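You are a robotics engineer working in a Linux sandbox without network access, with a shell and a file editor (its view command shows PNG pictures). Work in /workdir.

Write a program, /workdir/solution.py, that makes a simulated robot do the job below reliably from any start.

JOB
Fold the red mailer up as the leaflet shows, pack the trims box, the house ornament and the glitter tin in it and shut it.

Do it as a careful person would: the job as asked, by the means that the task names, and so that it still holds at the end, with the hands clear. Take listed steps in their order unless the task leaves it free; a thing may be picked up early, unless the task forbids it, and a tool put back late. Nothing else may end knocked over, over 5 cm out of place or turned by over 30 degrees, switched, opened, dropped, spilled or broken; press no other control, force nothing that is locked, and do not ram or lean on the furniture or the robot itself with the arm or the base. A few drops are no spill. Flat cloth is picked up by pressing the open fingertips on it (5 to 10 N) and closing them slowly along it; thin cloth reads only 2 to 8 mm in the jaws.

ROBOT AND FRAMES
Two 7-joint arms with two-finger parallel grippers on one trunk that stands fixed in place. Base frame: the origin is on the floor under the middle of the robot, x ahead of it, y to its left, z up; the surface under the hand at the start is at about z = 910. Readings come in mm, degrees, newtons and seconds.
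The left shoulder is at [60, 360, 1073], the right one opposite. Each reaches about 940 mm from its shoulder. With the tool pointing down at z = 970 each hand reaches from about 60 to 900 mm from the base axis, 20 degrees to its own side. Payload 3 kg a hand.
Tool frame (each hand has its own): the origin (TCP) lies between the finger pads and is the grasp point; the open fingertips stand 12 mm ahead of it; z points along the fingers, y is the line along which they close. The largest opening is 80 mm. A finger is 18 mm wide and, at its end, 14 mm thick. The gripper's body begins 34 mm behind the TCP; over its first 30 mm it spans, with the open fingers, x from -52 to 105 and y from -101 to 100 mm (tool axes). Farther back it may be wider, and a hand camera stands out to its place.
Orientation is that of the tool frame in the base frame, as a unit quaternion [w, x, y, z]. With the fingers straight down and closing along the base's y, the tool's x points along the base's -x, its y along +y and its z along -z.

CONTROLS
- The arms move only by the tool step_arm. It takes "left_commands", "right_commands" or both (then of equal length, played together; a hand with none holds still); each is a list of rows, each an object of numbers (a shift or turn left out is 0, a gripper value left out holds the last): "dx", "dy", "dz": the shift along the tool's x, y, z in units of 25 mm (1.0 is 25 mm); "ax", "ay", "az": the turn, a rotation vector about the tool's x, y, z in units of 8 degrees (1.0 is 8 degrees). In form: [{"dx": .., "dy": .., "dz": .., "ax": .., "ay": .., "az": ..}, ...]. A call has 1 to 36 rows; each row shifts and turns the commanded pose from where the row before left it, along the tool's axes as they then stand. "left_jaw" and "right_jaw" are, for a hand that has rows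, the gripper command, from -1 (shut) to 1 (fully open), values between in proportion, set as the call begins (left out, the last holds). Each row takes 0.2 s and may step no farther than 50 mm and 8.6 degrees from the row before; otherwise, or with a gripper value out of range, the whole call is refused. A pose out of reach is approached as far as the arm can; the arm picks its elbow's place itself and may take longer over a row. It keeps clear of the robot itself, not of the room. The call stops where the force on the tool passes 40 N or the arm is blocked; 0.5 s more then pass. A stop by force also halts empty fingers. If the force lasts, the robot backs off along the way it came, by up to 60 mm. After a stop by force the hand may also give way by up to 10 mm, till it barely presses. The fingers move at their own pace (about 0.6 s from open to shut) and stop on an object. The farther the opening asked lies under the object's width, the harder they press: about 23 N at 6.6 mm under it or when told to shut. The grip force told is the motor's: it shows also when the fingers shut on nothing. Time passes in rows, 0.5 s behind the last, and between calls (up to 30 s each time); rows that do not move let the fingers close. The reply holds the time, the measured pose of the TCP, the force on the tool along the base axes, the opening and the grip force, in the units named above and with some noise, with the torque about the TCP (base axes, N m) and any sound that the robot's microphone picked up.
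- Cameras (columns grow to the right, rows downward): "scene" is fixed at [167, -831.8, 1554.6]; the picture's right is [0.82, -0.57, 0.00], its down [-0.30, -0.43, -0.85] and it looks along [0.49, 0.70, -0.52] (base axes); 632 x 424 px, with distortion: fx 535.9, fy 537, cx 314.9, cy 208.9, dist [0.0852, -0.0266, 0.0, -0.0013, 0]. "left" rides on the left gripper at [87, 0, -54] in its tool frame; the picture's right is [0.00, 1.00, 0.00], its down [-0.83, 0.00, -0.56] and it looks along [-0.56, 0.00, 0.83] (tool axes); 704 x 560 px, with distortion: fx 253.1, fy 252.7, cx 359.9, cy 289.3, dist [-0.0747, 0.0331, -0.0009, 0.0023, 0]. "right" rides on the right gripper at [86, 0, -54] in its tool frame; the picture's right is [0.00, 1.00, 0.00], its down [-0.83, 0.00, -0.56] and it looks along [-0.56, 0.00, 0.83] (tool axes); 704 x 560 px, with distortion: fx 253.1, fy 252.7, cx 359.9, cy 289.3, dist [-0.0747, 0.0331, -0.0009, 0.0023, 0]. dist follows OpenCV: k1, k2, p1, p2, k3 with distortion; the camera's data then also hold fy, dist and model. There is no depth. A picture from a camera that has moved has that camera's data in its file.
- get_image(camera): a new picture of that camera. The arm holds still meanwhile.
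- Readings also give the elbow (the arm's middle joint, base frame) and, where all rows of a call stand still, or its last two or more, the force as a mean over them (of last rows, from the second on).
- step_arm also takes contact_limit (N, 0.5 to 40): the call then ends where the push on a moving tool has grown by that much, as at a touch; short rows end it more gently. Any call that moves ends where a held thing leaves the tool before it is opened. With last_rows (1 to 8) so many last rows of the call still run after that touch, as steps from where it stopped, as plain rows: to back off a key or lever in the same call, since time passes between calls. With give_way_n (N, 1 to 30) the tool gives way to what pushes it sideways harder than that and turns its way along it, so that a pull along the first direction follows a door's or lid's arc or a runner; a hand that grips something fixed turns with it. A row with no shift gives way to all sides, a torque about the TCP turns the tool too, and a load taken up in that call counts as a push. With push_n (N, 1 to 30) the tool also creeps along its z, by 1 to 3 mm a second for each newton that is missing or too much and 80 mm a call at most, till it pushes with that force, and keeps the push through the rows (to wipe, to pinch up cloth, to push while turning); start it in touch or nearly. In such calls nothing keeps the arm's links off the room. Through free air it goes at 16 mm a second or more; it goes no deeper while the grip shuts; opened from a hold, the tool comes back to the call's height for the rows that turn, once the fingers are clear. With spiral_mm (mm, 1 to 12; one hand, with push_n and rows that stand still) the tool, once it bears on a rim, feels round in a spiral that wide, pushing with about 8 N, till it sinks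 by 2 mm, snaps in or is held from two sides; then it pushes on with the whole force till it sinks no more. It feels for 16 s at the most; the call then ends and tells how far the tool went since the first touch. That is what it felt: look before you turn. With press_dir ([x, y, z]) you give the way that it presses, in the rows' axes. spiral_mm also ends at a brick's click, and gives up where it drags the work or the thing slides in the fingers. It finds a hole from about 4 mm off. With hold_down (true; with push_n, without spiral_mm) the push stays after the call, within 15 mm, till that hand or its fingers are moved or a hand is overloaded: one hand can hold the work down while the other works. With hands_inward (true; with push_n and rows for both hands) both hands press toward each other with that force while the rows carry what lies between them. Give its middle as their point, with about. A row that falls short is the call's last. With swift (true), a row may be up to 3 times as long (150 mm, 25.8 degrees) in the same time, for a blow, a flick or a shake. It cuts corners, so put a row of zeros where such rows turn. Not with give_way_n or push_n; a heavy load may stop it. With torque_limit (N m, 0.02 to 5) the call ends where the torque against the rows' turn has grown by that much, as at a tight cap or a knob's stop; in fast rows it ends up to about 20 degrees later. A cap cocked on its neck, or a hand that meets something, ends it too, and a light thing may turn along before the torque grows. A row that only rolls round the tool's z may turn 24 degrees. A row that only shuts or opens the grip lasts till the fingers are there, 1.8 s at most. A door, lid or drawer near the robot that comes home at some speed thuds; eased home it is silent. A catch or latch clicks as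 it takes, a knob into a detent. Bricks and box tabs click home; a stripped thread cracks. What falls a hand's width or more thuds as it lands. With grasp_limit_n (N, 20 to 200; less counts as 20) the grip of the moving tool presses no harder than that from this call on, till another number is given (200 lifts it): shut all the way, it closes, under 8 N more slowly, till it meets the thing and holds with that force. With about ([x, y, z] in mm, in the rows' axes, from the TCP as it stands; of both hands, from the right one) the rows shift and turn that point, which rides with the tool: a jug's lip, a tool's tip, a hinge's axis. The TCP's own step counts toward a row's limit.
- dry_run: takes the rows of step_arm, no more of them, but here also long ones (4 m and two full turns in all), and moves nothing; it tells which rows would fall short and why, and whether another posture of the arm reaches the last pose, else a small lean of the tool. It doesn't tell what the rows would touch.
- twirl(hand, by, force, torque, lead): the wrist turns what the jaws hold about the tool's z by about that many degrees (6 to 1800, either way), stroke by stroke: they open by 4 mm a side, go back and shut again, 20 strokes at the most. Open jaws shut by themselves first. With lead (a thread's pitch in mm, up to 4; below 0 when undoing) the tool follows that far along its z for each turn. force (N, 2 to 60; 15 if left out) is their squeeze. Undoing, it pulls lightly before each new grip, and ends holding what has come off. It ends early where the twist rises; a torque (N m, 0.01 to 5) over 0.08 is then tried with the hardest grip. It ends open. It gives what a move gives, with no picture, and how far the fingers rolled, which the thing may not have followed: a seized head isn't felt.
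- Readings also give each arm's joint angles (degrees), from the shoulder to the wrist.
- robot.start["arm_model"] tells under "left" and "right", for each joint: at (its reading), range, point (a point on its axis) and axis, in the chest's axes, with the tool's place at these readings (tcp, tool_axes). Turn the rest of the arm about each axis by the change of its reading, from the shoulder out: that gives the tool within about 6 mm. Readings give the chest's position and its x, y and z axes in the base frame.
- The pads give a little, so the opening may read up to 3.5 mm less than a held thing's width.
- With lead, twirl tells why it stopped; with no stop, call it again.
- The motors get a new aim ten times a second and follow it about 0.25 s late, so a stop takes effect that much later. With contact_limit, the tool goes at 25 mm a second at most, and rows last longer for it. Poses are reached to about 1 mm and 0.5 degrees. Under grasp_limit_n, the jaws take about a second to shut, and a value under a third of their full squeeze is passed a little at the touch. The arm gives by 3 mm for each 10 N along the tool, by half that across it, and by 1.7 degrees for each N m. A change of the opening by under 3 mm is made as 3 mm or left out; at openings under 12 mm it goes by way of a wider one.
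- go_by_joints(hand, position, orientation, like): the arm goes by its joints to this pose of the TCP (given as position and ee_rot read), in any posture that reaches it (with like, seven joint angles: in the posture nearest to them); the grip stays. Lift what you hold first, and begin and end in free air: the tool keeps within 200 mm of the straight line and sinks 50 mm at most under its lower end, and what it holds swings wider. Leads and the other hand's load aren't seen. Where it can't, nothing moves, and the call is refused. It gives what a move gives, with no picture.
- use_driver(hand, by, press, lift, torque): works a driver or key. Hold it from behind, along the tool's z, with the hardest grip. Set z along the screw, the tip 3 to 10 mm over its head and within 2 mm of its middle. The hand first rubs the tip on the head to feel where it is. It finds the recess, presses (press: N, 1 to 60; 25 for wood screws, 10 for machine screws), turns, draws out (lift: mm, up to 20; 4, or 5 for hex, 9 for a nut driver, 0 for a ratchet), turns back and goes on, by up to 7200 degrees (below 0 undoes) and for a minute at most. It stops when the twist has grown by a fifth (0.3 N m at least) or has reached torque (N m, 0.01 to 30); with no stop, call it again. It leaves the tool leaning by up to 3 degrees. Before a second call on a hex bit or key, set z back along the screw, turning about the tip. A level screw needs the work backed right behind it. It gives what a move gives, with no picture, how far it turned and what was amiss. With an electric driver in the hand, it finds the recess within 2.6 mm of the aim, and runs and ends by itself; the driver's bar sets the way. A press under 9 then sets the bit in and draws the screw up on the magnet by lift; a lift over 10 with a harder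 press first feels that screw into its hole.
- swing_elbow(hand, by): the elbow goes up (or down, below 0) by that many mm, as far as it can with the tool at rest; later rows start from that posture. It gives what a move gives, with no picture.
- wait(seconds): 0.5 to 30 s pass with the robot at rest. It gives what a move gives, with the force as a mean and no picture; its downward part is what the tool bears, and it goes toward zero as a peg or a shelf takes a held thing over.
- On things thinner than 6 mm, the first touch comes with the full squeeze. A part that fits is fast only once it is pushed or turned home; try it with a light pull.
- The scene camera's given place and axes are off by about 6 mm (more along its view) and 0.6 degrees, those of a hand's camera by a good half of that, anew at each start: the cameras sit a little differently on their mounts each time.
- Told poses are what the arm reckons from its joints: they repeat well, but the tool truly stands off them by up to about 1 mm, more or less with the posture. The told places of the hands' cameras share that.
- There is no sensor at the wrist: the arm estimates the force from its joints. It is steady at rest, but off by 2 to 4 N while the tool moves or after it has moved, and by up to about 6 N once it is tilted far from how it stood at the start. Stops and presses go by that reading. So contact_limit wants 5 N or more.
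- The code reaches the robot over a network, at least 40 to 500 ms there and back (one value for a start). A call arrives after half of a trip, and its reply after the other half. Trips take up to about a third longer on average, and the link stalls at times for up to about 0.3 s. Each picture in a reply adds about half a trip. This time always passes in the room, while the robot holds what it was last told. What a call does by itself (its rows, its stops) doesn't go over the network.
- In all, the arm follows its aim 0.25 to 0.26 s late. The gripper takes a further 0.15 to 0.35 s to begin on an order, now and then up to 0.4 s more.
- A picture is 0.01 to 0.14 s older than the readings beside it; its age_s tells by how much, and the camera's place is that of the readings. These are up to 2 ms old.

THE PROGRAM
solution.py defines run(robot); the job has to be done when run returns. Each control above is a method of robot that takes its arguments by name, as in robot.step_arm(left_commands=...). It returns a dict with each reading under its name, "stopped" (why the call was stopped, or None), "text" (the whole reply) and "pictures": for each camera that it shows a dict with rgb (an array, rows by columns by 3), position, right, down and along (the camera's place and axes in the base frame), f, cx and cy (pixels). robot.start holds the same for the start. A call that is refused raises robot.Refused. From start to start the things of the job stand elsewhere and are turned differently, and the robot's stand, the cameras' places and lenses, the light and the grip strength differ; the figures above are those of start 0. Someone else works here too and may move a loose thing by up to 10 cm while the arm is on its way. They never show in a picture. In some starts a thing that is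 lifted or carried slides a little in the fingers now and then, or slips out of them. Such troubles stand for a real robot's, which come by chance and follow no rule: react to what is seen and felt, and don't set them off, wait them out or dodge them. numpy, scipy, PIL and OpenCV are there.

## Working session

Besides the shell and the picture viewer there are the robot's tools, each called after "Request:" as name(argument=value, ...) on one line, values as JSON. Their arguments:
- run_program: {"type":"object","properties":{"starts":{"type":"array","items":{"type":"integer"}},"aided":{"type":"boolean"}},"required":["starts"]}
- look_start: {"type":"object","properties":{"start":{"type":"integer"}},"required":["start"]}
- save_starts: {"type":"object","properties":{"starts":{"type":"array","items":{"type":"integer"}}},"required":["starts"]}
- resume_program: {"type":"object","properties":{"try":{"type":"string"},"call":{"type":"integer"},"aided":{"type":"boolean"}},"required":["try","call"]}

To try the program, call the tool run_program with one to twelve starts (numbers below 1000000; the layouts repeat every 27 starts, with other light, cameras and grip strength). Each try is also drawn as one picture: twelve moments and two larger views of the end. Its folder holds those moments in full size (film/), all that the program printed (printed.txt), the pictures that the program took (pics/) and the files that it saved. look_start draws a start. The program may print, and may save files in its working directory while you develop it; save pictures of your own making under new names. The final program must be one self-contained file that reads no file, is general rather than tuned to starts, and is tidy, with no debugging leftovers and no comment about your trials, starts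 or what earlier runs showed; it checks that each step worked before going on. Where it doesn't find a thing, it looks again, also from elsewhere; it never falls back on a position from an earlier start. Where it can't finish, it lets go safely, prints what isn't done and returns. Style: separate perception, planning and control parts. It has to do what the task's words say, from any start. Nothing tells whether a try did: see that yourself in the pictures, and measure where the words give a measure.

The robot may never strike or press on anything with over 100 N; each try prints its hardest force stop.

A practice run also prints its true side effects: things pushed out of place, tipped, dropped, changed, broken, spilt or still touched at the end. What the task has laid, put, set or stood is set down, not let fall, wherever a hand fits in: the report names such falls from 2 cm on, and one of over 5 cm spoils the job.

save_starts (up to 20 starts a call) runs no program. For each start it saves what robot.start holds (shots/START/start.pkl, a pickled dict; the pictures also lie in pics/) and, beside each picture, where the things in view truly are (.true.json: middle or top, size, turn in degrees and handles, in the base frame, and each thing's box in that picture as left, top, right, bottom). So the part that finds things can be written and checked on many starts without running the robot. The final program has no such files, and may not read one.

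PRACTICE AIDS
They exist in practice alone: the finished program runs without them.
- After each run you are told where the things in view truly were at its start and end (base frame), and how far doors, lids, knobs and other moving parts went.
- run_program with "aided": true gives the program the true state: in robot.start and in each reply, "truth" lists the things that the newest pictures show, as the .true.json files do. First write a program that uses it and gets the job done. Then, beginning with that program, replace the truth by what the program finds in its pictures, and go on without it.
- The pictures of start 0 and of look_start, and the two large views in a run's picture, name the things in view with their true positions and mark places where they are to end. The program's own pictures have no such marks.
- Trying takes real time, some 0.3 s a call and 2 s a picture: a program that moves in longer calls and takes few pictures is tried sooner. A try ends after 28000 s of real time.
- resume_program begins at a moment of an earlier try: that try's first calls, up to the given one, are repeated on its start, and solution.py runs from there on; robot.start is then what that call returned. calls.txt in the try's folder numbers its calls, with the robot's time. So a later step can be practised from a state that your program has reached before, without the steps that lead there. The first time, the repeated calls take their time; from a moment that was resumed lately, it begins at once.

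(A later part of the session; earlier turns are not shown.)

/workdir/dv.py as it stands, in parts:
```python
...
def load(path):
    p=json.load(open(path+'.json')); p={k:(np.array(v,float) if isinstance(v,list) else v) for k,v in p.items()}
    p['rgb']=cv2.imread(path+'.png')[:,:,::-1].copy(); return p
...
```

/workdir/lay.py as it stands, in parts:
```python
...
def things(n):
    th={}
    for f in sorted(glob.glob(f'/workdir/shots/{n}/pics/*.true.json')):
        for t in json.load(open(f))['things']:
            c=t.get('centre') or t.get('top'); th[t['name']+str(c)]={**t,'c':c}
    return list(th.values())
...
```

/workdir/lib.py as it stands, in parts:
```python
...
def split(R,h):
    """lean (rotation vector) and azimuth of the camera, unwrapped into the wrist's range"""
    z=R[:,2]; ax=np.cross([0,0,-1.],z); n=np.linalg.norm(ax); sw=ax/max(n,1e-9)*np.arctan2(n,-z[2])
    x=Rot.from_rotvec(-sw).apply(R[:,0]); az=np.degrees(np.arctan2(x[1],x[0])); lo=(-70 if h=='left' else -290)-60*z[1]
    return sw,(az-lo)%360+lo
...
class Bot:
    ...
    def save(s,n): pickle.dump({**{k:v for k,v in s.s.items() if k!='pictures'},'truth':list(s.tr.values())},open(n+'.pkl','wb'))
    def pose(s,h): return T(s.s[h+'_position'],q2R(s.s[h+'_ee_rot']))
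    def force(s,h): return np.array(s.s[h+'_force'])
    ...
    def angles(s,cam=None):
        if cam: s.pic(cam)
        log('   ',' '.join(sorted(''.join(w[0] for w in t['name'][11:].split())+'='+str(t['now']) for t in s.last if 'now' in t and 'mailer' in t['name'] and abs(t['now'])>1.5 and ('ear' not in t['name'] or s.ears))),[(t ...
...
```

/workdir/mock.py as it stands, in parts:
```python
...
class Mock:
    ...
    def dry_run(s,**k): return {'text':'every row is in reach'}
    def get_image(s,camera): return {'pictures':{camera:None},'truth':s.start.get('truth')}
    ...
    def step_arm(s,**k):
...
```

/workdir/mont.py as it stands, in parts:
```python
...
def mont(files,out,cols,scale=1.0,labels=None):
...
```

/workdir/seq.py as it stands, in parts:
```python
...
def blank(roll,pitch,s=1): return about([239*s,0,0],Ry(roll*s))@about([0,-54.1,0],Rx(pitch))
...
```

View /workdir/view/a.png

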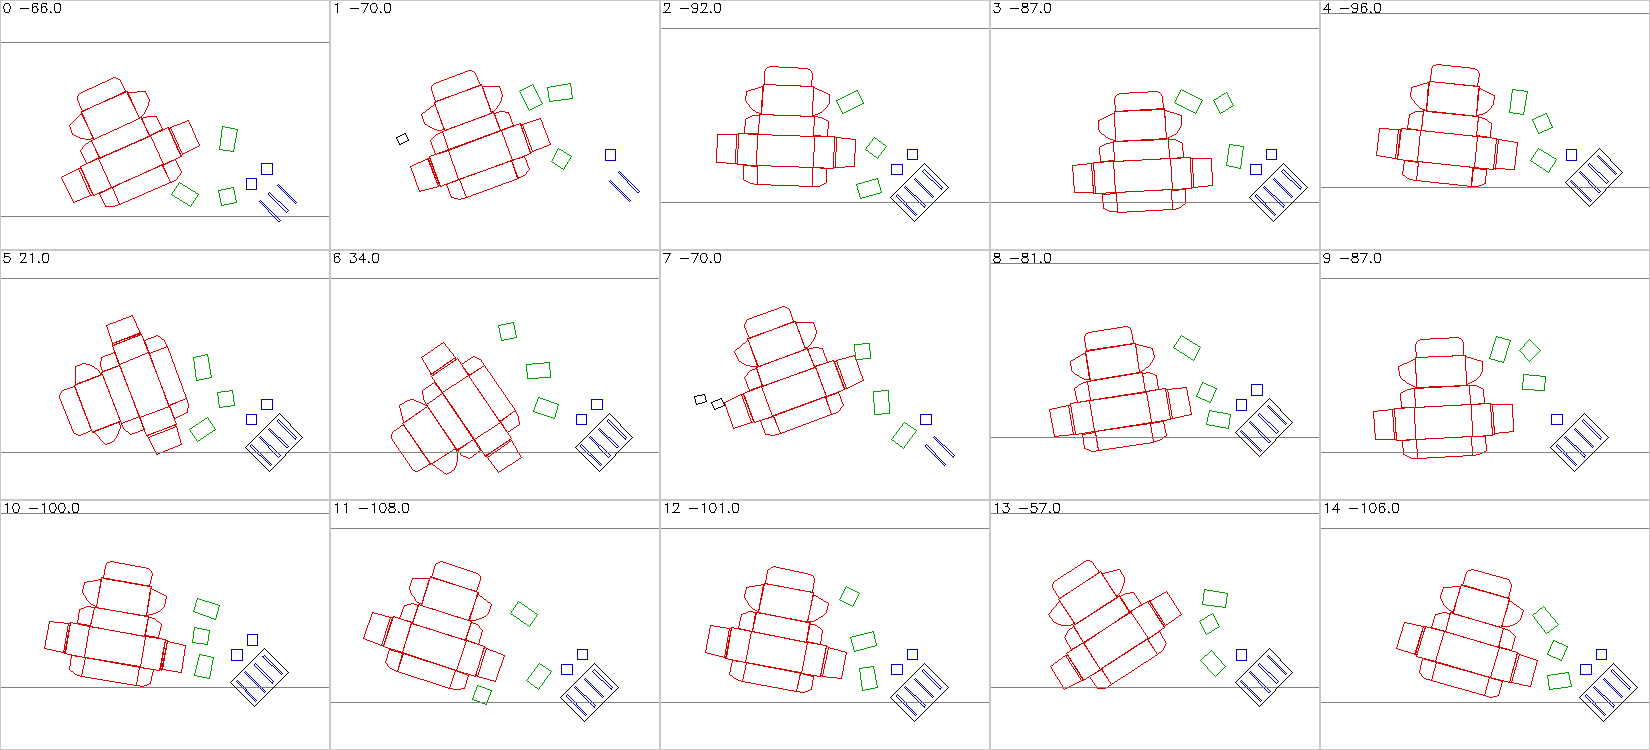

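View /workdir/view/b.png

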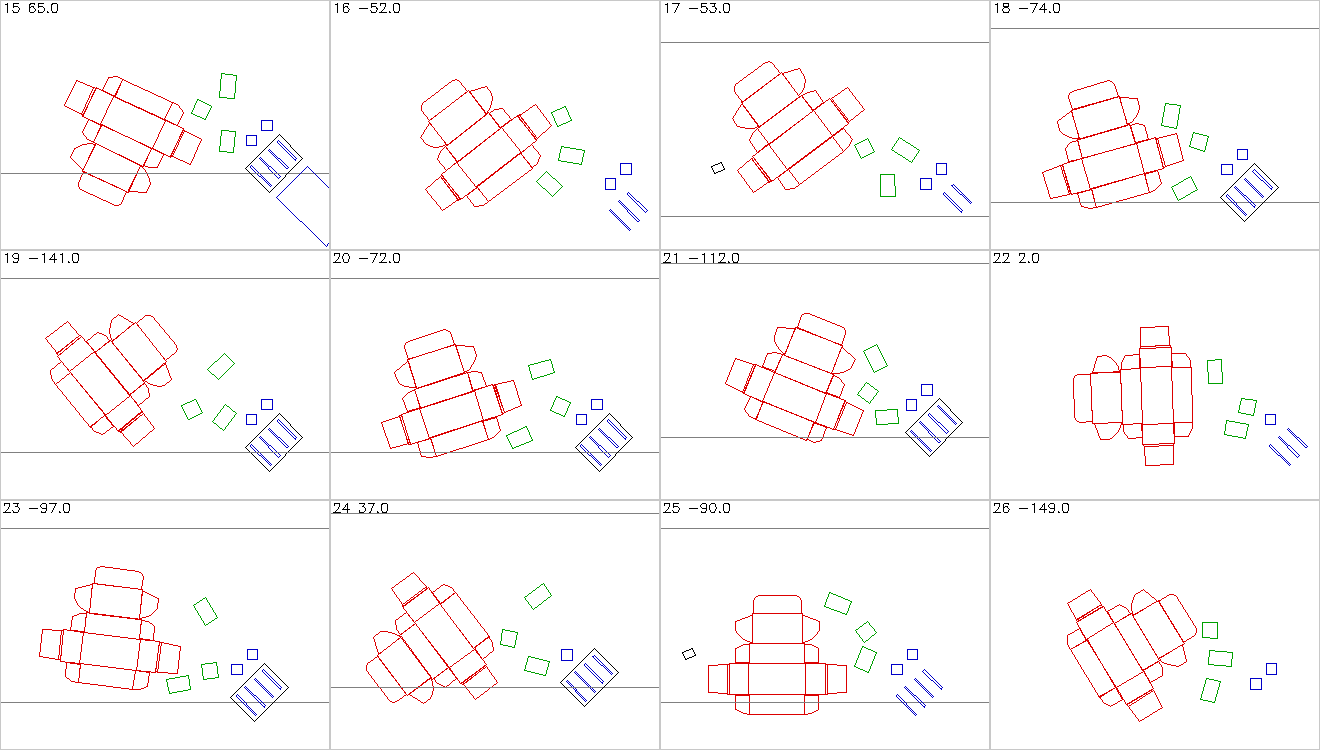

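```bash
mkdir -p /workdir/src; cd /workdir/src; cat > p1_model.py <<'E'
"""Fold a roll-end mailer, pack three things in it and shut it, with two arms.

Lengths are in mm, angles in degrees, poses are 4 x 4 matrices. The mailer's frame has its origin
under the middle of the base panel, with u (x) to the right, v (y) toward the lid and z up.
The parts of this file: models, perception, planning, control and the job's steps.
"""
import itertools
import re

import cv2
import numpy as np
from scipy import ndimage
from scipy.spatial.transform import Rotation

SIDES = {"right": 1, "left": -1}


class Trouble(Exception):
    """A step did not go as planned."""


# =================================================================================================
# Models: poses, the mailer, the things and the hand
# =================================================================================================

def sin(angle):
    return np.sin(np.radians(angle))


def cos(angle):
    return np.cos(np.radians(angle))


def bearing(x, y):
    return np.degrees(np.arctan2(y, x))


def wrap(angle, period=360):
    return (angle + period / 2) % period - period / 2


def shift(x=0.0, y=0.0, z=0.0):
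    pose = np.eye(4)
    pose[:3, 3] = x, y, z
    return pose


def turn(axis, angle, about=(0, 0, 0)):
    """A turn about the line along "x", "y" or "z" through the given point."""
    i, j = {"x": (1, 2), "y": (2, 0), "z": (0, 1)}[axis]
    pose = np.eye(4)
    pose[i, i] = pose[j, j] = cos(angle)
    pose[j, i], pose[i, j] = sin(angle), -sin(angle)
    pose[:3, 3] = about - pose[:3, :3] @ about
    return pose


def make_pose(position, axes):
    pose = shift(*position)
    pose[:3, :3] = axes[:3, :3]
    return pose


def inverse(pose):
    return make_pose(-pose[:3, :3].T @ pose[:3, 3], pose[:3, :3].T)


def apply(pose, points):
    return np.asarray(points, float) @ pose[:3, :3].T + pose[:3, 3]


def flat_pose(x, y, z, yaw):
    return shift(x, y, z) @ turn("z", yaw)


def yaw_of(pose):
    return bearing(pose[0, 0], pose[1, 0])


def mirrored(pose, side):
    """A tool pose written for the mailer's right side (1), on the given side."""
    return np.diag([side, 1.0, 1, 1]) @ pose @ np.diag([1.0, side, 1, 1])


def downward(azimuth, pitch=0.0, roll=0.0):
    """The hand pointing down, its camera toward the azimuth. Pitch leans its top toward the
    camera, roll leans it toward the tool's y."""
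    return turn("z", azimuth) @ np.diag([1.0, -1, -1, 1]) @ turn("y", -pitch) @ turn("x", roll)


def pointing(z, x):
    """The hand with its fingers along z and its camera toward x."""
    return make_pose((0, 0, 0), np.column_stack([x, np.cross(z, x), z]))


def placed(point, axes, tool_point=(0, 0, 0)):
    """The tool pose with these axes that has its tool_point at the point."""
    return make_pose(point - axes[:3, :3] @ tool_point, axes)


def backed(pose, distance):
    return pose @ shift(z=-distance)


def raised(pose, height):
    return shift(z=height) @ pose


CARD = 3.0                                       # thickness; the creases lie in its middle
FRONT_V, BACK_V, LID_V, TUCK_V = -54.1, 54.1, 122.1, 226.0
EAR_U, WING_U, OUTER_U, TOP_U, INNER_U, END_U = 94.9, 86.7, 98.3, 166.2, 173.1, 239.0
FRONT_HEIGHT = 66.5


def blank_panels():
    """name: (parent, the crease's axis, its place, its sense, outline) of the flat blank."""
    def strip(u, v0, v1):
        return [(-u, v0), (u, v0), (u, v1), (-u, v1)]

    panels = {
        "base": (None, "x", 0, 0, strip(OUTER_U, FRONT_V, BACK_V)),
        "front": ("base", "x", FRONT_V, -1, strip(EAR_U, FRONT_V - FRONT_HEIGHT, FRONT_V)),
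        "back": ("base", "x", BACK_V, 1, strip(EAR_U, BACK_V, LID_V)),
        "lid": ("back", "x", LID_V, 1, strip(WING_U, LID_V, TUCK_V)),
        "tuck": ("lid", "x", TUCK_V, 1, [(-82, TUCK_V), (82, TUCK_V), (82, 270), (76, 281),
                                         (65, 287), (-65, 287), (-76, 281), (-82, 270)]),
    }
    ear = [(EAR_U, 56), (143, 56), (143, 104.5), (118, 118.5), (EAR_U, 120)]
    flaps = {
        "front ear": ("front", EAR_U, [(u, -v) for u, v in ear]),
        "back ear": ("back", EAR_U, ear),
        "wing": ("lid", WING_U, [(WING_U, 125), (105, 130), (122, 141), (135, 154), (144, 168),
                                 (144, 200), (WING_U, 220.8)]),
        "outer": ("base", OUTER_U, [(OUTER_U, -54.3), (TOP_U, -54.3), (TOP_U, 54.3),
                                    (OUTER_U, 54.3)]),
        "top": ("outer", TOP_U, [(TOP_U, -51), (INNER_U, -51), (INNER_U, 51), (TOP_U, 51)]),
        "inner": ("top", INNER_U, [(INNER_U, -50.5), (END_U, -47), (END_U, 47), (INNER_U, 50.5)]),
    }
    for (side, sign), (name, (parent, u, outline)) in itertools.product(SIDES.items(), flaps.items()):
        parent = f"{side} {parent}" if parent in flaps else parent
        panels[f"{side} {name}"] = (parent, "y", sign * u, -sign, [(sign * a, b) for a, b in outline])
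    return panels


PANELS = blank_panels()
CREASES = list(PANELS)[1:]


def crease_turn(name, angle):
    """How a panel moves against its parent when its crease is folded by the angle."""
    _, axis, place, sense, _ = PANELS[name]
    about = (0, place, CARD / 2) if axis == "x" else (place, 0, CARD / 2)
    return turn(axis, sense * angle, about)


def mailer_pose(state):
    return flat_pose(state["x"], state["y"], state["z"], state["yaw"])


def panel_poses(state):
    """The poses of all panels, from a state that holds x, y, z, yaw and the creases' angles."""
    poses = {"base": mailer_pose(state)}
    for name in CREASES:
        poses[name] = poses[PANELS[name][0]] @ crease_turn(name, state[name])
    return np.array(list(poses.values()))


THING_HEIGHT = 18.0
THINGS = {                                       # outlines seen from above; the width is along x
    "trims box": [(-25, -40), (25, -40), (25, 40), (-25, 40)],
    "house ornament": [(-25, -37.5), (25, -37.5), (25, 12.5), (0, 37.5), (-25, 12.5)],
    "glitter tin": [(26 * cos(a), 26 * sin(a)) for a in range(0, 360, 20)],
}

TIP = 12.0                                       # the fingertips stand this far ahead of the TCP
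FINGER = 14.0                                    # a fingertip's thickness
HALF_FINGER = 9.0                                # half of its width
OPEN = 80.0
WRIST = 220.0                                    # the wrist lies this far behind the TCP


def corners(xs, ys, zs):
    return list(itertools.product(xs, ys, zs))


def hand_parts(opening):
    """The gripper as convex parts, each given by its corners in the tool frame."""
    parts = [
        corners((-19, 19), (-101, 101), (-34,)) + corners((-26, 26), (-98, 98), (-100,)),
        corners((-34, 34), (-90, 90), (-105, -150)),
        corners((-52, -26), (-17, 17), (-45, -82)),
        [(x, y, z) for x, z in ((78, -61), (96, -48), (110, -69), (91, -83)) for y in (-14, 14)],
        [(x, y, z) for x, z in ((26, -90), (26, -102), (82, -66), (86, -78)) for y in (-6, 6)],
        [(45 * cos(a), 45 * sin(a), z) for a in range(0, 360, 45) for z in (-105, -WRIST - 50)],
    ]
    for s in (1, -1):
        pad, back = s * opening / 2, s * (opening / 2 + FINGER)
        waist = corners((-HALF_FINGER, HALF_FINGER), (pad, back), (-8,))
        parts.append(waist + corners((-HALF_FINGER, HALF_FINGER), (pad, back), (TIP,)))
        parts.append(waist + corners((-10.5, 10.5), (pad + 2 * s, back + 12 * s), (-34,)))
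    return [np.array(part, float) for part in parts]


def wire_points(part, count):
    """Points on the lines between all the corners of a convex part."""
    first, second = np.triu_indices(len(part), 1)
    share = np.linspace(0, 1, count)[:, None, None]
    return (part[first] * share + part[second] * (1 - share)).reshape(-1, 3)

E
cat > p2_see.py <<'E'

# =================================================================================================
# Perception
# =================================================================================================

MOUNT_KEYS = {camera: [f"{camera} mount {i}" for i in range(6)] for camera in (*SIDES, "scene")}


def sample(image, pixels):
    """The image's values at (..., 2) pixel places; 0 outside of it."""
    flat = np.clip(pixels, -9, 9999).reshape(-1, pixels.shape[-2], 2).astype(np.float32)
    values = cv2.remap(image, flat, None, cv2.INTER_LINEAR, borderValue=0)
    return values.reshape(pixels.shape[:-1] + image.shape[2:])


class View:
    """A picture without its distortion, with what in it is red and what the robot hides."""

    def __init__(self, camera, picture, hands):
        """hands: name: (pose, opening, elbow) at the time of the picture."""
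        self.camera = camera
        self.focal = np.array([picture["f"], picture.get("fy", picture["f"])])
        self.centre = np.array([picture["cx"], picture["cy"]])
        axes = np.column_stack([picture[key] for key in ("right", "down", "along")])
        self.told = make_pose(picture["position"], Rotation.from_matrix(axes).as_matrix())
        lens = np.diag([*self.focal, 1.0])
        lens[:2, 2] = self.centre
        distortion = np.array(picture.get("dist", np.zeros(5)), float)
        rgb = np.asarray(picture["rgb"], np.float32)
        self.rgb = cv2.GaussianBlur(cv2.undistort(rgb, lens, distortion), (0, 0), 0.6)
        covered = cv2.undistort(np.ones(rgb.shape[:2], np.float32), lens, distortion) > 0.99
        shown = (covered & ~self._robot_mask(hands)).astype(np.uint8)
        self.shown = cv2.erode(shown, np.ones((7, 7)), borderValue=0).astype(np.float32)
        r, g, b = cv2.split(self.rgb)
        self.red_level = np.maximum(np.minimum(r - g, r - 2 * g + b), 0)
        self.red = np.clip((self.red_level / (r + 12) - 0.12) / 0.3, 0, 1)

    def pose(self, state):
        """The camera's pose, corrected by the mount errors that the state holds."""
        error = [state.get(key, 0.0) for key in MOUNT_KEYS[self.camera]]
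        return self.told @ make_pose(error[:3], Rotation.from_rotvec(error[3:], True).as_matrix())

    def project(self, points, state):
        """Pixels of base frame points; those behind the camera land far outside."""
        local = apply(inverse(self.pose(state)), points)
        pixels = local[..., :2] / np.maximum(local[..., 2:], 1) * self.focal + self.centre
        return np.where(local[..., 2:] > 5, np.clip(pixels, -9000, 9000), -9000)

    def rays(self, pixels, state):
        local = np.concatenate([(pixels - self.centre) / self.focal, np.ones_like(pixels[:, :1])], 1)
        return local @ self.pose(state)[:3, :3].T

    def _robot_mask(self, hands):
        mask = np.zeros(self.rgb.shape[:2], np.uint8)
        cube = np.array(corners((-55, 55), (-55, 55), (-55, 55)))
        for name, (pose, opening, elbow) in hands.items():
            parts = [apply(pose, part) for part in hand_parts(opening)]
            if name == self.camera:
                parts = parts[:1] + parts[6:]
            else:
                parts.append(np.vstack([apply(pose, (0, 0, -WRIST)) + cube, elbow + cube]))
            for part in parts:
                pixels = self.project(wire_points(part, 9), {})
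                pixels = pixels[pixels[:, 0] > -9000]
                if len(pixels) > 2:
                    cv2.fillConvexPoly(mask, cv2.convexHull(pixels.astype(np.int32)), 1)
        margin = 5 if self.camera == "scene" else 17
        return cv2.dilate(mask, np.ones((margin, margin))) > 0


class Rims:
    """Points along the rims of all panels, and the panels' outlines as half planes."""

    def __init__(self, spacing=5.0):
        points, normals, panel, self.planes = [], [], [], []
        for index, (*_, outline) in enumerate(PANELS.values()):
            outline = np.array(outline, float)
            planes = []
            for a, b in zip(outline, np.roll(outline, -1, 0)):
                length = np.linalg.norm(b - a)
                normal = np.array([b[1] - a[1], a[0] - b[0]]) / length
                normal *= np.sign(normal @ (a - outline.mean(0)))
                planes.append([*normal, -normal @ a])
                count = max(1, int(length / spacing))
                points += [a + (b - a) * (k + 0.5) / count for k in range(count)]
                normals += [normal] * count
                panel += [index] * count
            self.planes.append(np.array(planes))
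        self.points, self.normals, self.panel = np.array(points), np.array(normals), np.array(panel)
        self.cut = np.array([not self._is_crease(p) for p in self.points])

    def _is_crease(self, point):
        return sum((planes[:, :2] @ point + planes[:, 2]).max() < 0.1 for planes in self.planes) > 1

    def depths(self, poses, eye, rays):
        """For each ray from the eye, how many ray lengths away it meets the nearest panel."""
        nearest = np.full(len(rays), np.inf)
        for pose, planes in zip(poses, self.planes):
            start, along = apply(inverse(pose), eye), rays @ pose[:3, :3]
            depth = (CARD * (start[2] > CARD / 2) - start[2]) / (along[:, 2] + 1e-9)
            spot = start[:2] + depth[:, None] * along[:, :2]
            hit = (depth > 0) & ((spot @ planes[:, :2].T + planes[:, 2]).max(1) < 0)
            nearest = np.where(hit, np.minimum(nearest, depth), nearest)
        return nearest

    def contour(self, view, state):
        """The rim points at which red should end in this view: their panels, their places on
        these, their pixels and the outward directions there."""
        poses, eye = panel_poses(state), view.pose(state)[:3, 3]
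        eyes = np.array([apply(inverse(pose), eye) for pose in poses])[self.panel]
        face = CARD * (eyes[:, 2] > CARD / 2)
        local = np.column_stack([self.points, face])

        def pixels_at(offset):
            return view.project(on_panels(poses, self.panel, local + offset), state)

        pixels = pixels_at(0)
        zero = np.zeros(len(local))
        along = pixels_at(np.column_stack([-self.normals[:, 1], self.normals[:, 0], zero])) - pixels
        out = along[:, ::-1] * (1, -1) / (np.linalg.norm(along, axis=1, keepdims=True) + 1e-9)
        out *= np.sign(((pixels_at(np.column_stack([self.normals, zero])) - pixels) * out).sum(1))[:, None]
        cut_width = ((pixels_at(np.column_stack([zero, zero, CARD - 2 * face])) - pixels) * out).sum(1)
        rays = on_panels(poses, self.panel, local) - eye
        in_front = self.depths(poses, eye, rays) > 1 - 1.5 / np.linalg.norm(rays, axis=1)
        outside, inside = (np.isfinite(self.depths(poses, eye, view.rays(pixels + d * out, state)))
                           for d in (3, -3))
        standing = np.abs(poses[self.panel, 2, 2]) < 0.9
        use = in_front & inside & (~outside | (self.cut & standing & (cut_width > 1.5)))
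        use &= sample(view.shown, pixels) > 0.99
        return self.panel[use], local[use], pixels[use], out[use]


def on_panels(poses, panel, local):
    return np.einsum("nij,nj->ni", poses[panel, :3, :3], local) + poses[panel, :3, 3]


RIMS = Rims()


def find_edges(level, soft, pixels, out, reach):
    """Searches along the outward lines for the places where a colour ends. soft says how surely a
    pixel has that colour, level how much of it. Gives the offsets in pixels, NaN where none."""
    steps = np.arange(-reach - 3, reach + 3.01, 0.5)
    line = pixels[:, None] + steps[None, :, None] * out[:, None]
    drop = -ndimage.gaussian_filter1d(sample(soft, line), 2.0, axis=1, order=1, mode="nearest")
    best = np.argmax(drop * np.exp(-(steps / reach) ** 2 / 2) * (np.abs(steps) <= reach), axis=1)
    slope = np.maximum(-np.gradient(sample(level, line), axis=1), 0) ** 2
    slope *= np.abs(steps - steps[best][:, None]) <= 2.5
    offsets = slope @ steps / (slope.sum(1) + 1e-9)
    return np.where(drop[np.arange(len(best)), best] > 0.05, offsets, np.nan)


def solve(misses, state, prior, spread, scale):
    """A few robust Gauss-Newton steps on the keys of spread, which pulls them toward the prior."""
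    state, keys = dict(state), list(spread)
    pull = np.array([1 / spread[key] ** 2 for key in keys])
    miss = misses(state)
    slopes = np.column_stack([(misses({**state, key: state[key] + 0.05}) - miss) / 0.05 for key in keys])
    away = np.array([state[key] - prior[key] for key in keys])
    step = np.zeros(len(keys))
    for _ in range(6):
        weights = 0.3 / (1 + ((miss + slopes @ step) / scale) ** 2) ** 2 / scale ** 2
        normal = (slopes.T * weights) @ slopes + np.diag(pull)
        step = -np.linalg.solve(normal, (slopes.T * weights) @ miss + pull * away)
    state.update({key: state[key] + change for key, change in zip(keys, step)})
    return state, miss + slopes @ step


def fit_mailer(views, prior, spread, reaches=(14, 9, 6, 4, 3, 3)):
    """Fits the mailer's rims to the red in the views. Gives the state and the share of the rims
    that was found where the state has them."""
    state, share = dict(prior), 0.0
    for reach in reaches:
        found, expected = [], 0
        for view in views:
            panel, local, pixels, out = RIMS.contour(view, state)
            expected += len(panel)
            if len(panel):
                offsets = find_edges(view.red_level, view.red, pixels, out, reach)
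                edges = pixels + np.nan_to_num(offsets)[:, None] * out
                ok = np.isfinite(offsets) & (sample(view.shown, edges) > 0.99)
                found.append((view, panel[ok], local[ok], edges[ok], out[ok]))
        if sum(len(item[1]) for item in found) < 20:
            return state, 0.0

        def misses(guess):
            poses = panel_poses(guess)
            return np.concatenate([((view.project(on_panels(poses, panel, local), guess) - edges) * out).sum(1)
                                   for view, panel, local, edges, out in found])

        state, miss = solve(misses, state, prior, spread, max(reach / 2.5, 1.0))
        share = np.count_nonzero(np.abs(miss) < 1.5) / expected
    return state, share


class Overlap:
    """Scores states by how much red their panels cover, less what they cover that isn't red."""

    SHRINK = 3

    def __init__(self, views):
        self.views = views
        self.gains = [((2 * view.red - 1) * view.shown)[::self.SHRINK, ::self.SHRINK] for view in views]
        self.outlines = [np.array([(u, v, CARD / 2) for u, v in panel[-1]]) for panel in PANELS.values()]
        self.breaks = np.cumsum([len(outline) for outline in self.outlines])[:-1]

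    def __call__(self, state):
        points = np.vstack([apply(*pair) for pair in zip(panel_poses(state), self.outlines)])
        score = 0.0
        for view, gain in zip(self.views, self.gains):
            mask = np.zeros(gain.shape, np.uint8)
            for outline in np.split(view.project(points, state), self.breaks):
                if outline.min() > -9000:
                    cv2.fillConvexPoly(mask, np.int32(outline * 8 / self.SHRINK), 1, shift=3)
            score += gain[mask > 0].sum()
        return score

    def scan(self, state, **choices):
        """The best of all combinations of the choices, the first of them where several are equal."""
        options = ({**state, **dict(zip(choices, values))} for values in itertools.product(*choices.values()))
        return max(options, key=self)


class Grid:
    """Cells on a level plane: rows go along the base's x, columns along its y."""

    def __init__(self, x_range, y_range, cell):
        self.cell, self.corner = cell, np.array([x_range[0], y_range[0]], float)
        self.x, self.y = np.meshgrid(np.arange(*x_range, cell), np.arange(*y_range, cell), indexing="ij")

    def index(self, points):
        return (np.asarray(points)[..., :2] - self.corner) / self.cell

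    def place(self, index):
        return self.corner + np.asarray(index) * self.cell

    def pixels(self, view, z, state):
        return view.project(np.stack([self.x, self.y, np.full(self.x.shape, z)], -1), state)

    def cover(self, outlines):
        """The cells under convex outlines."""
        mask = np.zeros(self.x.shape, np.uint8)
        for outline in outlines:
            cv2.fillConvexPoly(mask, np.int32(self.index(outline)[:, ::-1] * 8), 1, shift=3)
        return mask > 0


def blank_outlines(pose):
    return [apply(pose, [(u, v, 0) for u, v in panel[-1]]) for panel in PANELS.values()]


def search_blank(views, state):
    """Looks for the flat blank anywhere in reach. Gives the state and the share of it seen red."""
    grid = Grid((0, 1400), (-800, 900), 6.0)
    red, shown = np.zeros((2, *grid.x.shape), np.float32)
    for view in views:
        pixels = grid.pixels(view, state["z"] + CARD, state)
        red += sample(view.red * view.shown, pixels)
        shown += sample(view.shown, pixels)
    evidence = ((2 * red - shown) / np.maximum(shown, 1)).astype(np.float32)
    patch = Grid((-306, 307), (-306, 307), grid.cell)
    best = (-np.inf, state)
    for yaw in range(-180, 180, 4):
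        shape = patch.cover(blank_outlines(turn("z", yaw))).astype(np.float32)
        scores = cv2.matchTemplate(evidence, shape, cv2.TM_CCORR) / shape.sum()
        x, y = grid.place(np.unravel_index(scores.argmax(), scores.shape)) - patch.corner
        best = max(best, (scores.max(), {**state, "x": x, "y": y, "yaw": yaw}), key=lambda b: b[0])
    return best[1], best[0]

E
cd /workdir; cat > build.sh <<'E'
cd /workdir; cat src/p?_*.py > main.py
E
bash build.sh; cat > t8.py <<'E'
from main import *
import pickle,time,sys
from lay import things
def hands(r): 
    return {h:(make_pose(r[h+'_position'],Rotation.from_quat(np.roll(r[h+'_ee_rot'],-1)).as_matrix()),r[h+'_gripper_width'],np.array(r[h+'_elbow'])) for h in SIDES}
def draw(view,state,reach=3):
    im=np.ascontiguousarray(np.clip(view.rgb*(0.5+0.7*view.shown[...,None]),0,255).astype(np.uint8)[:,:,::-1])
    panel,local,px,out=RIMS.contour(view,state)
    if len(px):
        off=find_edges(view.red_level,view.red,px,out,reach)
        for p,o in zip(px,off): cv2.circle(im,tuple(np.int32(p*8)),6,(0,255,0) if abs(o)<1 else (0,255,255) if np.isfinite(o) else (255,0,255),-1,cv2.LINE_AA,3)
    return im
if __name__=='__main__':
  for n in range(27):
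    st=pickle.load(open(f'shots/{n}/start.pkl','rb')); t0=time.time()
    V=[View(c,p,hands(st)) for c,p in st['pictures'].items()]; t1=time.time()
    s={k:0. for k in CREASES+sum(MOUNT_KEYS.values(),[])}; s['z']=910.
    s,q=search_blank(V,s); t2=time.time()
    sp={'x':20,'y':20,'yaw':5}
    for c,K in MOUNT_KEYS.items(): sp.update(dict(zip(K,np.array([3.5,3.5,5,.35,.35,.35])*(1.7 if c=='scene' else 1))))
    f,sh=fit_mailer(V,s,sp); m=[t for t in things(n) if t['name']=='red mailer'][0]
    print(n,'%.2f %.2f'%(q,sh),np.round([f['x']-m['centre'][0],f['y']-m['centre'][1],wrap(f['yaw']-m['yaw'])],1),np.round([f[k] for k in MOUNT_KEYS['left']+MOUNT_KEYS['right']],1),'%.1f %.1f %.1f'%(t1-t0,t2-t1,time.time()-t2))
    if n==4:
        from mont import mont; mont([draw(v,f) for v in V],'view/a.png',2)
E
python3 t8.py; nproc; python3 -c "import scipy,cv2,sys;print(scipy.__version__,cv2.__version__,sys.version)"
```

```text
0 0.92 0.92 [-0.6 -0.9 -0.4] [-0.7 -3.  -2.7  0.3 -0.1  0.1 -0.8  3.4  0.5 -0.2 -0.1  0.2] 0.1 0.2 0.3
1 0.91 0.92 [ 0.9 -1.9  0.3] [-1.4 -0.1  6.1  0.   0.2  0.1  1.6 -1.9  1.4 -0.2  0.1 -0.1] 0.1 0.1 0.3
2 0.88 0.93 [-4.  -3.7  0.3] [-0.7  1.2  1.1 -0.3  0.   0.2  1.6 -0.8 -1.  -0.   0.2 -0.2] 0.1 0.1 0.3
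3 0.96 0.90 [-1.  -2.4 -0.3] [-2.7 -3.3  0.5  0.3 -0.1  0.2  2.6  2.   3.   0.1 -0.  -0. ] 0.1 0.1 0.3
4 0.94 0.93 [-3.  -0.5 -0.3] [-2.4 -3.9  4.5  0.3  0.   0.2  2.1  0.4  7.8  0.  -0.2 -0.1] 0.1 0.1 0.3
5 0.95 0.90 [-0.1 -2.   0. ] [-0.7 -1.3  3.8  0.  -0.  -0.1 -0.3 -0.3 -1.   0.1 -0.1  0.1] 0.1 0.1 0.3
6 0.91 0.87 [ 2.6  0.1 -0.2] [-4.3 -1.5  2.7 -0.  -0.3 -0.3  4.6  0.7  0.2 -0.1 -0.1  0.2] 0.1 0.1 0.3
7 0.89 0.91 [-3.3  1.7 -0.1] [-3.8  1.2 -7.3  0.  -0.1 -0.1  4.  -0.   6.5  0.1 -0.2 -0.2] 0.1 0.1 0.3
8 0.95 0.93 [-2.8 -0.3 -0. ] [ 0.7 -2.2  0.6  0.2  0.1  0.1  1.6 -0.8  5.   0.2 -0.3 -0.2] 0.1 0.1 0.3
9 0.91 0.88 [-1.  -0.4  0.7] [-0.7 -2.1  4.3 -0.1  0.2  0.3  1.1 -1.3  4.7  0.3 -0.1 -0.1] 0.1 0.1 0.3
10 0.92 0.92 [-3.2 -4.6  0. ] [-1.9 -0.9 -2.7  0.  -0.  -0.2  0.6  1.6  3.  -0.1 -0.2  0.3] 0.1 0.1 0.3
11 0.93 0.95 [-2.5 -2.6  0.2] [-1.3  1.1  0.7  0.1 -0.1  0.1  0.6 -1.2  1.1  0.  -0.2 -0.3] 0.1 0.1 0.3
12 0.91 0.93 [-5.3 -5.  -0.4] [ 0.   1.3  4.3 -0.1  0.1  0.1  1.3 -3.2 -1.5  0.   0.  -0.3] 0.1 0.1 0.3
13 0.92 0.96 [ 0.3 -2.4 -0.1] [-3.5 -3.8  6.9  0.4 -0.   0.1  2.3  1.7  2.4 -0.1  0.  -0. ] 0.1 0.1 0.3
14 0.90 0.95 [-3.5 -1.  -0. ] [-2.2 -1.   6.1  0.  -0.1  0.   2.  -2.4  3.8  0.1  0.1 -0.1] 0.1 0.2 0.3
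15 0.94 0.95 [-1.6 -1.3 -0.4] [-1.2  1.2  0.1 -0.4 -0.3  0.   2.9 -0.7 -2.3  0.   0.4 -0. ] 0.1 0.2 0.3
16 0.96 0.93 [-3.7 -2.  -0.2] [-4.2 -4.6  1.5  0.4  0.2  0.2  2.1  1.9  7.9 -0.1 -0.1  0.2] 0.1 0.2 0.3
17 0.82 0.92 [-3.6 -2.5  0.3] [-1.   2.  -1.   0.  -0.1  0.1  1.6 -2.  -1.3 -0.1 -0.  -0.3] 0.1 0.1 0.3
18 0.93 0.95 [-0.4 -2.6 -0.4] [-0.2 -2.2 -0.9  0.2  0.1  0.3 -0.2 -0.7  6.9  0.2 -0.1 -0.3] 0.1 0.1 0.3
19 0.90 0.94 [ 0.4 -2.3 -0.3] [-4.2  2.   1.8 -0.1 -0.3 -0.1  4.3 -1.6 -0.  -0.1  0.3 -0.2] 0.1 0.2 0.3
20 0.94 0.92 [-2.7 -1.2  0.1] [-1.8 -0.3  8.1  0.2  0.1  0.1  1.2 -2.2 -0.6  0.2 -0.  -0.2] 0.1 0.2 0.3
21 0.95 0.94 [-3.6 -3.1  0.2] [-1.6 -1.6  3.5 -0.  -0.2 -0.1  3.4 -0.8 -0.5  0.1  0.1 -0.1] 0.1 0.2 0.3
22 0.88 0.91 [-1.8 -3.1 -0.2] [-4.   0.6 -0.4  0.1 -0.3 -0.   3.4 -1.9  1.1  0.2  0.1 -0.2] 0.1 0.2 0.3
23 0.96 0.93 [-0.1 -3.7 -0.3] [-2.7 -3.   9.1  0.3 -0.1 -0.2  3.5 -1.  -2.8  0.2 -0.  -0.1] 0.1 0.2 0.3
24 0.94 0.89 [-4.5 -3.8 -0.4] [-1.  -2.2  5.4 -0.  -0.2 -0.1  1.5 -0.5  3.2 -0.2 -0.  -0.1] 0.1 0.2 0.3
25 0.95 0.91 [-1.8 -1.6 -0.1] [-1.6 -2.6  4.2  0.2 -0.   0.3  2.3 -0.6  5.1  0.1 -0.2 -0.1] 0.1 0.2 0.3
26 0.94 0.90 [-4.5 -2.2  0.1] [-3.5 -3.6  7.8  0.2 -0.1 -0.1  3.8 -0.7  4.8  0.2  0.1  0. ] 0.1 0.2 0.3
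2
1.16.1 4.12.0 3.13.15 (main, Aug  5 2026, 12:25:43) [GCC 15.3.0]
```

View /workdir/view/a.png

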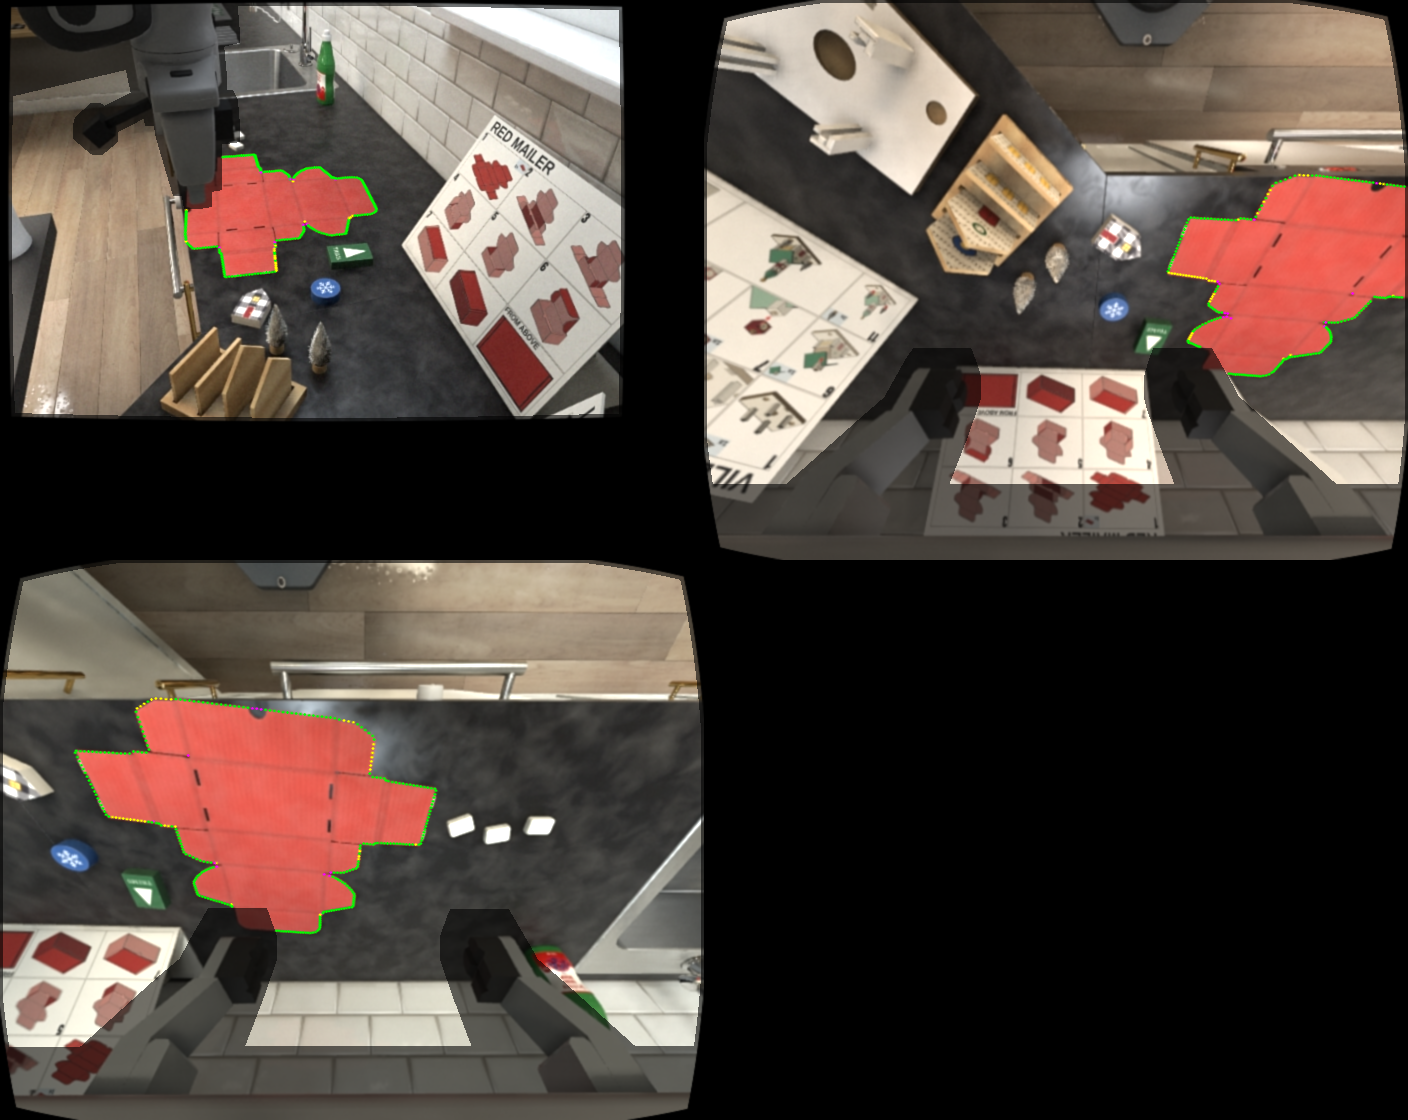

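```bash
cd /workdir/src; cat > p5_control.py <<'E'

# =================================================================================================
# Control
# =================================================================================================

class OutOfReach(Trouble):
    """The arm can't follow a path; nothing of its last part was moved."""


class LostGrip(Trouble):
    """What a hand held has left its fingers."""


def rotation_between(a, b):
    return Rotation.from_matrix(a[:3, :3].T @ b[:3, :3]).as_rotvec(degrees=True)


def lean_and_azimuth(pose, hand):
    """The hand's lean as a rotation vector, and its camera's azimuth within the wrist's range."""
    z = pose[:3, 2]
    axis = np.cross((0, 0, -1.0), z)
    size = np.linalg.norm(axis)
    lean = axis / max(size, 1e-9) * bearing(-z[2], size)
    x = Rotation.from_rotvec(-lean, degrees=True).apply(pose[:3, 0])
    lowest = (-70 if hand == "left" else -290) - 60 * z[1]
    return lean, (bearing(x[0], x[1]) - lowest) % 360 + lowest


def between(a, b, hand, step, swing=7.5):
    """Poses from a to b, no more than a step and a swing apart, b included."""
    way, rotation = b[:3, 3] - a[:3, 3], rotation_between(a, b)
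    angle = np.linalg.norm(rotation)
    if angle < 25:
        def axes(k):
            return a[:3, :3] @ Rotation.from_rotvec(rotation * k, degrees=True).as_matrix()
    else:
        (lean, azimuth), (end_lean, end_azimuth) = lean_and_azimuth(a, hand), lean_and_azimuth(b, hand)
        angle = abs(end_azimuth - azimuth) + np.linalg.norm(end_lean - lean)

        def axes(k):
            leaning = Rotation.from_rotvec(lean + (end_lean - lean) * k, degrees=True).as_matrix()
            return leaning @ downward(azimuth + (end_azimuth - azimuth) * k)[:3, :3]
    count = int(np.ceil(max(np.linalg.norm(way) / step, angle / swing, 0.5) - 1e-6))
    return [make_pose(a[:3, 3] + way * k, axes(k)) for k in np.arange(1, count + 1) / count]


def rows_along(poses):
    rows = []
    for a, b in zip(poses, poses[1:]):
        values = [*apply(inverse(a), b[:3, 3]) / 25, *rotation_between(a, b) / 8]
        rows.append(dict(zip(("dx", "dy", "dz", "ax", "ay", "az"), map(float, values))))
    return rows


class Arms:
    """Moves the hands along base frame poses and keeps the newest readings."""

    ROWS = 36

    def __init__(self, robot):
        self.robot, self.reading = robot, robot.start
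        self.aim = {hand: self.pose(hand) for hand in SIDES}
        self.clicks = 0

    def pose(self, hand):
        quaternion = np.roll(self.reading[f"{hand}_ee_rot"], -1)
        return make_pose(self.reading[f"{hand}_position"], Rotation.from_quat(quaternion).as_matrix())

    def force(self, hand):
        return np.array(self.reading[f"{hand}_force"])

    def opening(self, hand):
        return self.reading[f"{hand}_gripper_width"]

    def view(self, camera, picture=None):
        if picture is None:
            reply = self.robot.get_image(camera=camera)
            self.clicks += "click" in self._heard(reply)
            picture = reply["pictures"][camera]
        hands = {hand: (self.pose(hand), self.opening(hand), np.array(self.reading[f"{hand}_elbow"]))
                 for hand in SIDES}
        return View(camera, picture, hands)

    def reaches(self, paths):
        """Whether the arms can follow the paths, told without moving."""
        return self._in_reach({f"{hand}_commands": rows_along([self.aim[hand], *poses[:self.ROWS]])
                               for hand, poses in self._fill(paths, 120, 25).items()})

    def move(self, paths, jaws=None, step=40.0, settle=False, carrying=False, **options):
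        """Moves each hand through its poses. jaws: the openings asked as the move begins.
        settle: the move ends in free air, where the aim can be set to the measured pose.
        Gives True if a contact_limit ended it."""
        ahead = self._fill(paths, step)
        openings = {f"{hand}_jaw": float(opening) * 2 / OPEN - 1 for hand, opening in (jaws or {}).items()}
        while any(ahead.values()):
            commands = {f"{hand}_commands": rows_along([self.aim[hand], *poses[:self.ROWS]])
                        for hand, poses in ahead.items()}
            length = max(sum(np.abs(list(row.values())).sum() for row in rows) for rows in commands.values())
            if length > 2.5 and not self._in_reach(commands):
                raise OutOfReach(f"a move of the {' and '.join(paths)} hand is out of reach")
            try:
                self.reading = self.robot.step_arm(**commands, **openings, **options)
            except self.robot.Refused as refusal:
                raise Trouble(f"a move was refused: {refusal}")
            self.clicks += "click" in self._heard(self.reading)
            stop = self.reading["stopped"]
            if not stop:
                self.aim.update({hand: poses[:self.ROWS][-1] for hand, poses in ahead.items()})
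                ahead = {hand: poses[self.ROWS:] for hand, poses in ahead.items()}
                continue
            self.aim.update({hand: self.pose(hand) for hand in paths})
            if "held thing" not in stop:
                if "contact_limit" in options and "passed its limit" not in stop:
                    return True
                raise Trouble(stop.split(";")[0])
            if carrying:
                raise LostGrip("the thing left the fingers")
            row = re.search(r"row (\d+)", stop)
            done = min(int(row.group(1)) if row else self.ROWS, len(next(iter(ahead.values()))))
            ahead = self._fill({hand: poses[done - 1:] for hand, poses in ahead.items()}, step)
        if settle:
            self.aim.update({hand: self.pose(hand) for hand in paths})
        return False

    def _fill(self, paths, step, swing=7.5):
        """Equally long lists of poses, a row apart, that lead through the paths."""
        filled = {}
        for hand, path in paths.items():
            filled[hand] = [pose for a, b in zip([self.aim[hand], *path], path)
                            for pose in between(a, b, hand, step, swing)]
        count = max(map(len, filled.values()))
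        return {hand: poses + poses[-1:] * (count - len(poses)) for hand, poses in filled.items()}

    def _in_reach(self, commands):
        try:
            return self.robot.dry_run(**commands)["text"].startswith("every row is in reach")
        except self.robot.Refused:
            return False

    @staticmethod
    def _heard(reply):
        return "".join(line for line in reply["text"].splitlines() if line.startswith("heard"))

E
cd /workdir; bash build.sh; grep -h "heard" runs/07[3-5]*/log.txt | head -3 | cut -c1-250; grep -h STOP runs/*/log.txt | sed 's/.*STOP//' | cut -c1-110 | sed 's/[0-9]\+/N/g' | sort | uniq -c | sort -rn | head; cat > solution.py <<'E'
import sys; sys.path.insert(0,'/workdir')
from main import *
import pickle
def look(target,az,pitch,D): return placed(np.array(target),downward(az,pitch),(0,0,D))
def run(robot):
    a=Arms(robot); V=[a.view(c,p) for c,p in robot.start['pictures'].items()]; tr=list(robot.start['truth'])
    raw=[]
    def shot(c):
        r=robot.get_image(camera=c); tr.extend(r['truth']); raw.append((c,r['pictures'][c],{k:v for k,v in a.reading.items() if k!='pictures'})); print(list(r.keys()))
    s={k:0. for k in CREASES+sum(MOUNT_KEYS.values(),[])}; s['z']=910.
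    s,q=search_blank(V,s); cx,cy,_=apply(mailer_pose(s),(0,60,0)); cy=np.clip(cy,0,180)
    raw+=[(c,p,{k:v for k,v in a.reading.items() if k!='pictures'}) for c,p in robot.start['pictures'].items()]
    for x,dy,az,pitch,D in((min(cx,640),70,-100,20,240),(min(cx,640)-40,80,-160,32,230),(min(cx,600),170,115,-20,250)):
        a.move({h:[look((x,cy-k*dy,910),k*az,pitch,D)]*3 for h,k in SIDES.items()},settle=True)
        shot('left'); shot('right')
    shot('scene')
    pickle.dump((raw,tr),open('survey.pkl','wb'))
E
```

```text
#16 t=381.6 press r p[555.9  21.7 950.1] e[ 0.6 -1.1 12.1] 0.4 F[-4.7 -3.9 24.5] w9.4  heard: click, click
#80 t=494.9 press l p[527.7 209.3 950.3] e[ 0.9 -0.4  6.3] 0.2 F[-4.2  2.6 13.8] w9.4  heard: click, click
#64 t=502.6 press l p[527.  208.8 950.5] e[ 0.2 -0.4  6.5] 0.2 F[-6.6  0.7 14.2] w9.7  heard: click, click
     15  stopped in row N (right hand): the force on the tool changed by as much as was asked; the commanded pose now 
     15 
      9  stops so far: N, the hardest at N N stopped in row N (right hand): the force on the tool passed its limit at
      8  stops so far: N, the hardest at N N stopped in row N (right hand): the force on the tool passed its limit a
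      7  stopped in row N (right hand): the held thing left the tool; the commanded pose is now the measured one
      4  stopped in row N (right hand): the force on the tool passed its limit at N N (the readings are from after th
      4  stopped in row N (right hand): the force on the tool changed by as much as was asked; the commanded pose now
      3  stopped in row N (left hand): the force on the tool passed its limit at N N (the readings are from after the
      2  stops so far: N, the hardest at N N stopped in row N (left hand): the force on the tool passed its limit at 
      2  stopped in row N (left hand): the held thing left the tool; the commanded pose is now the measured one
```

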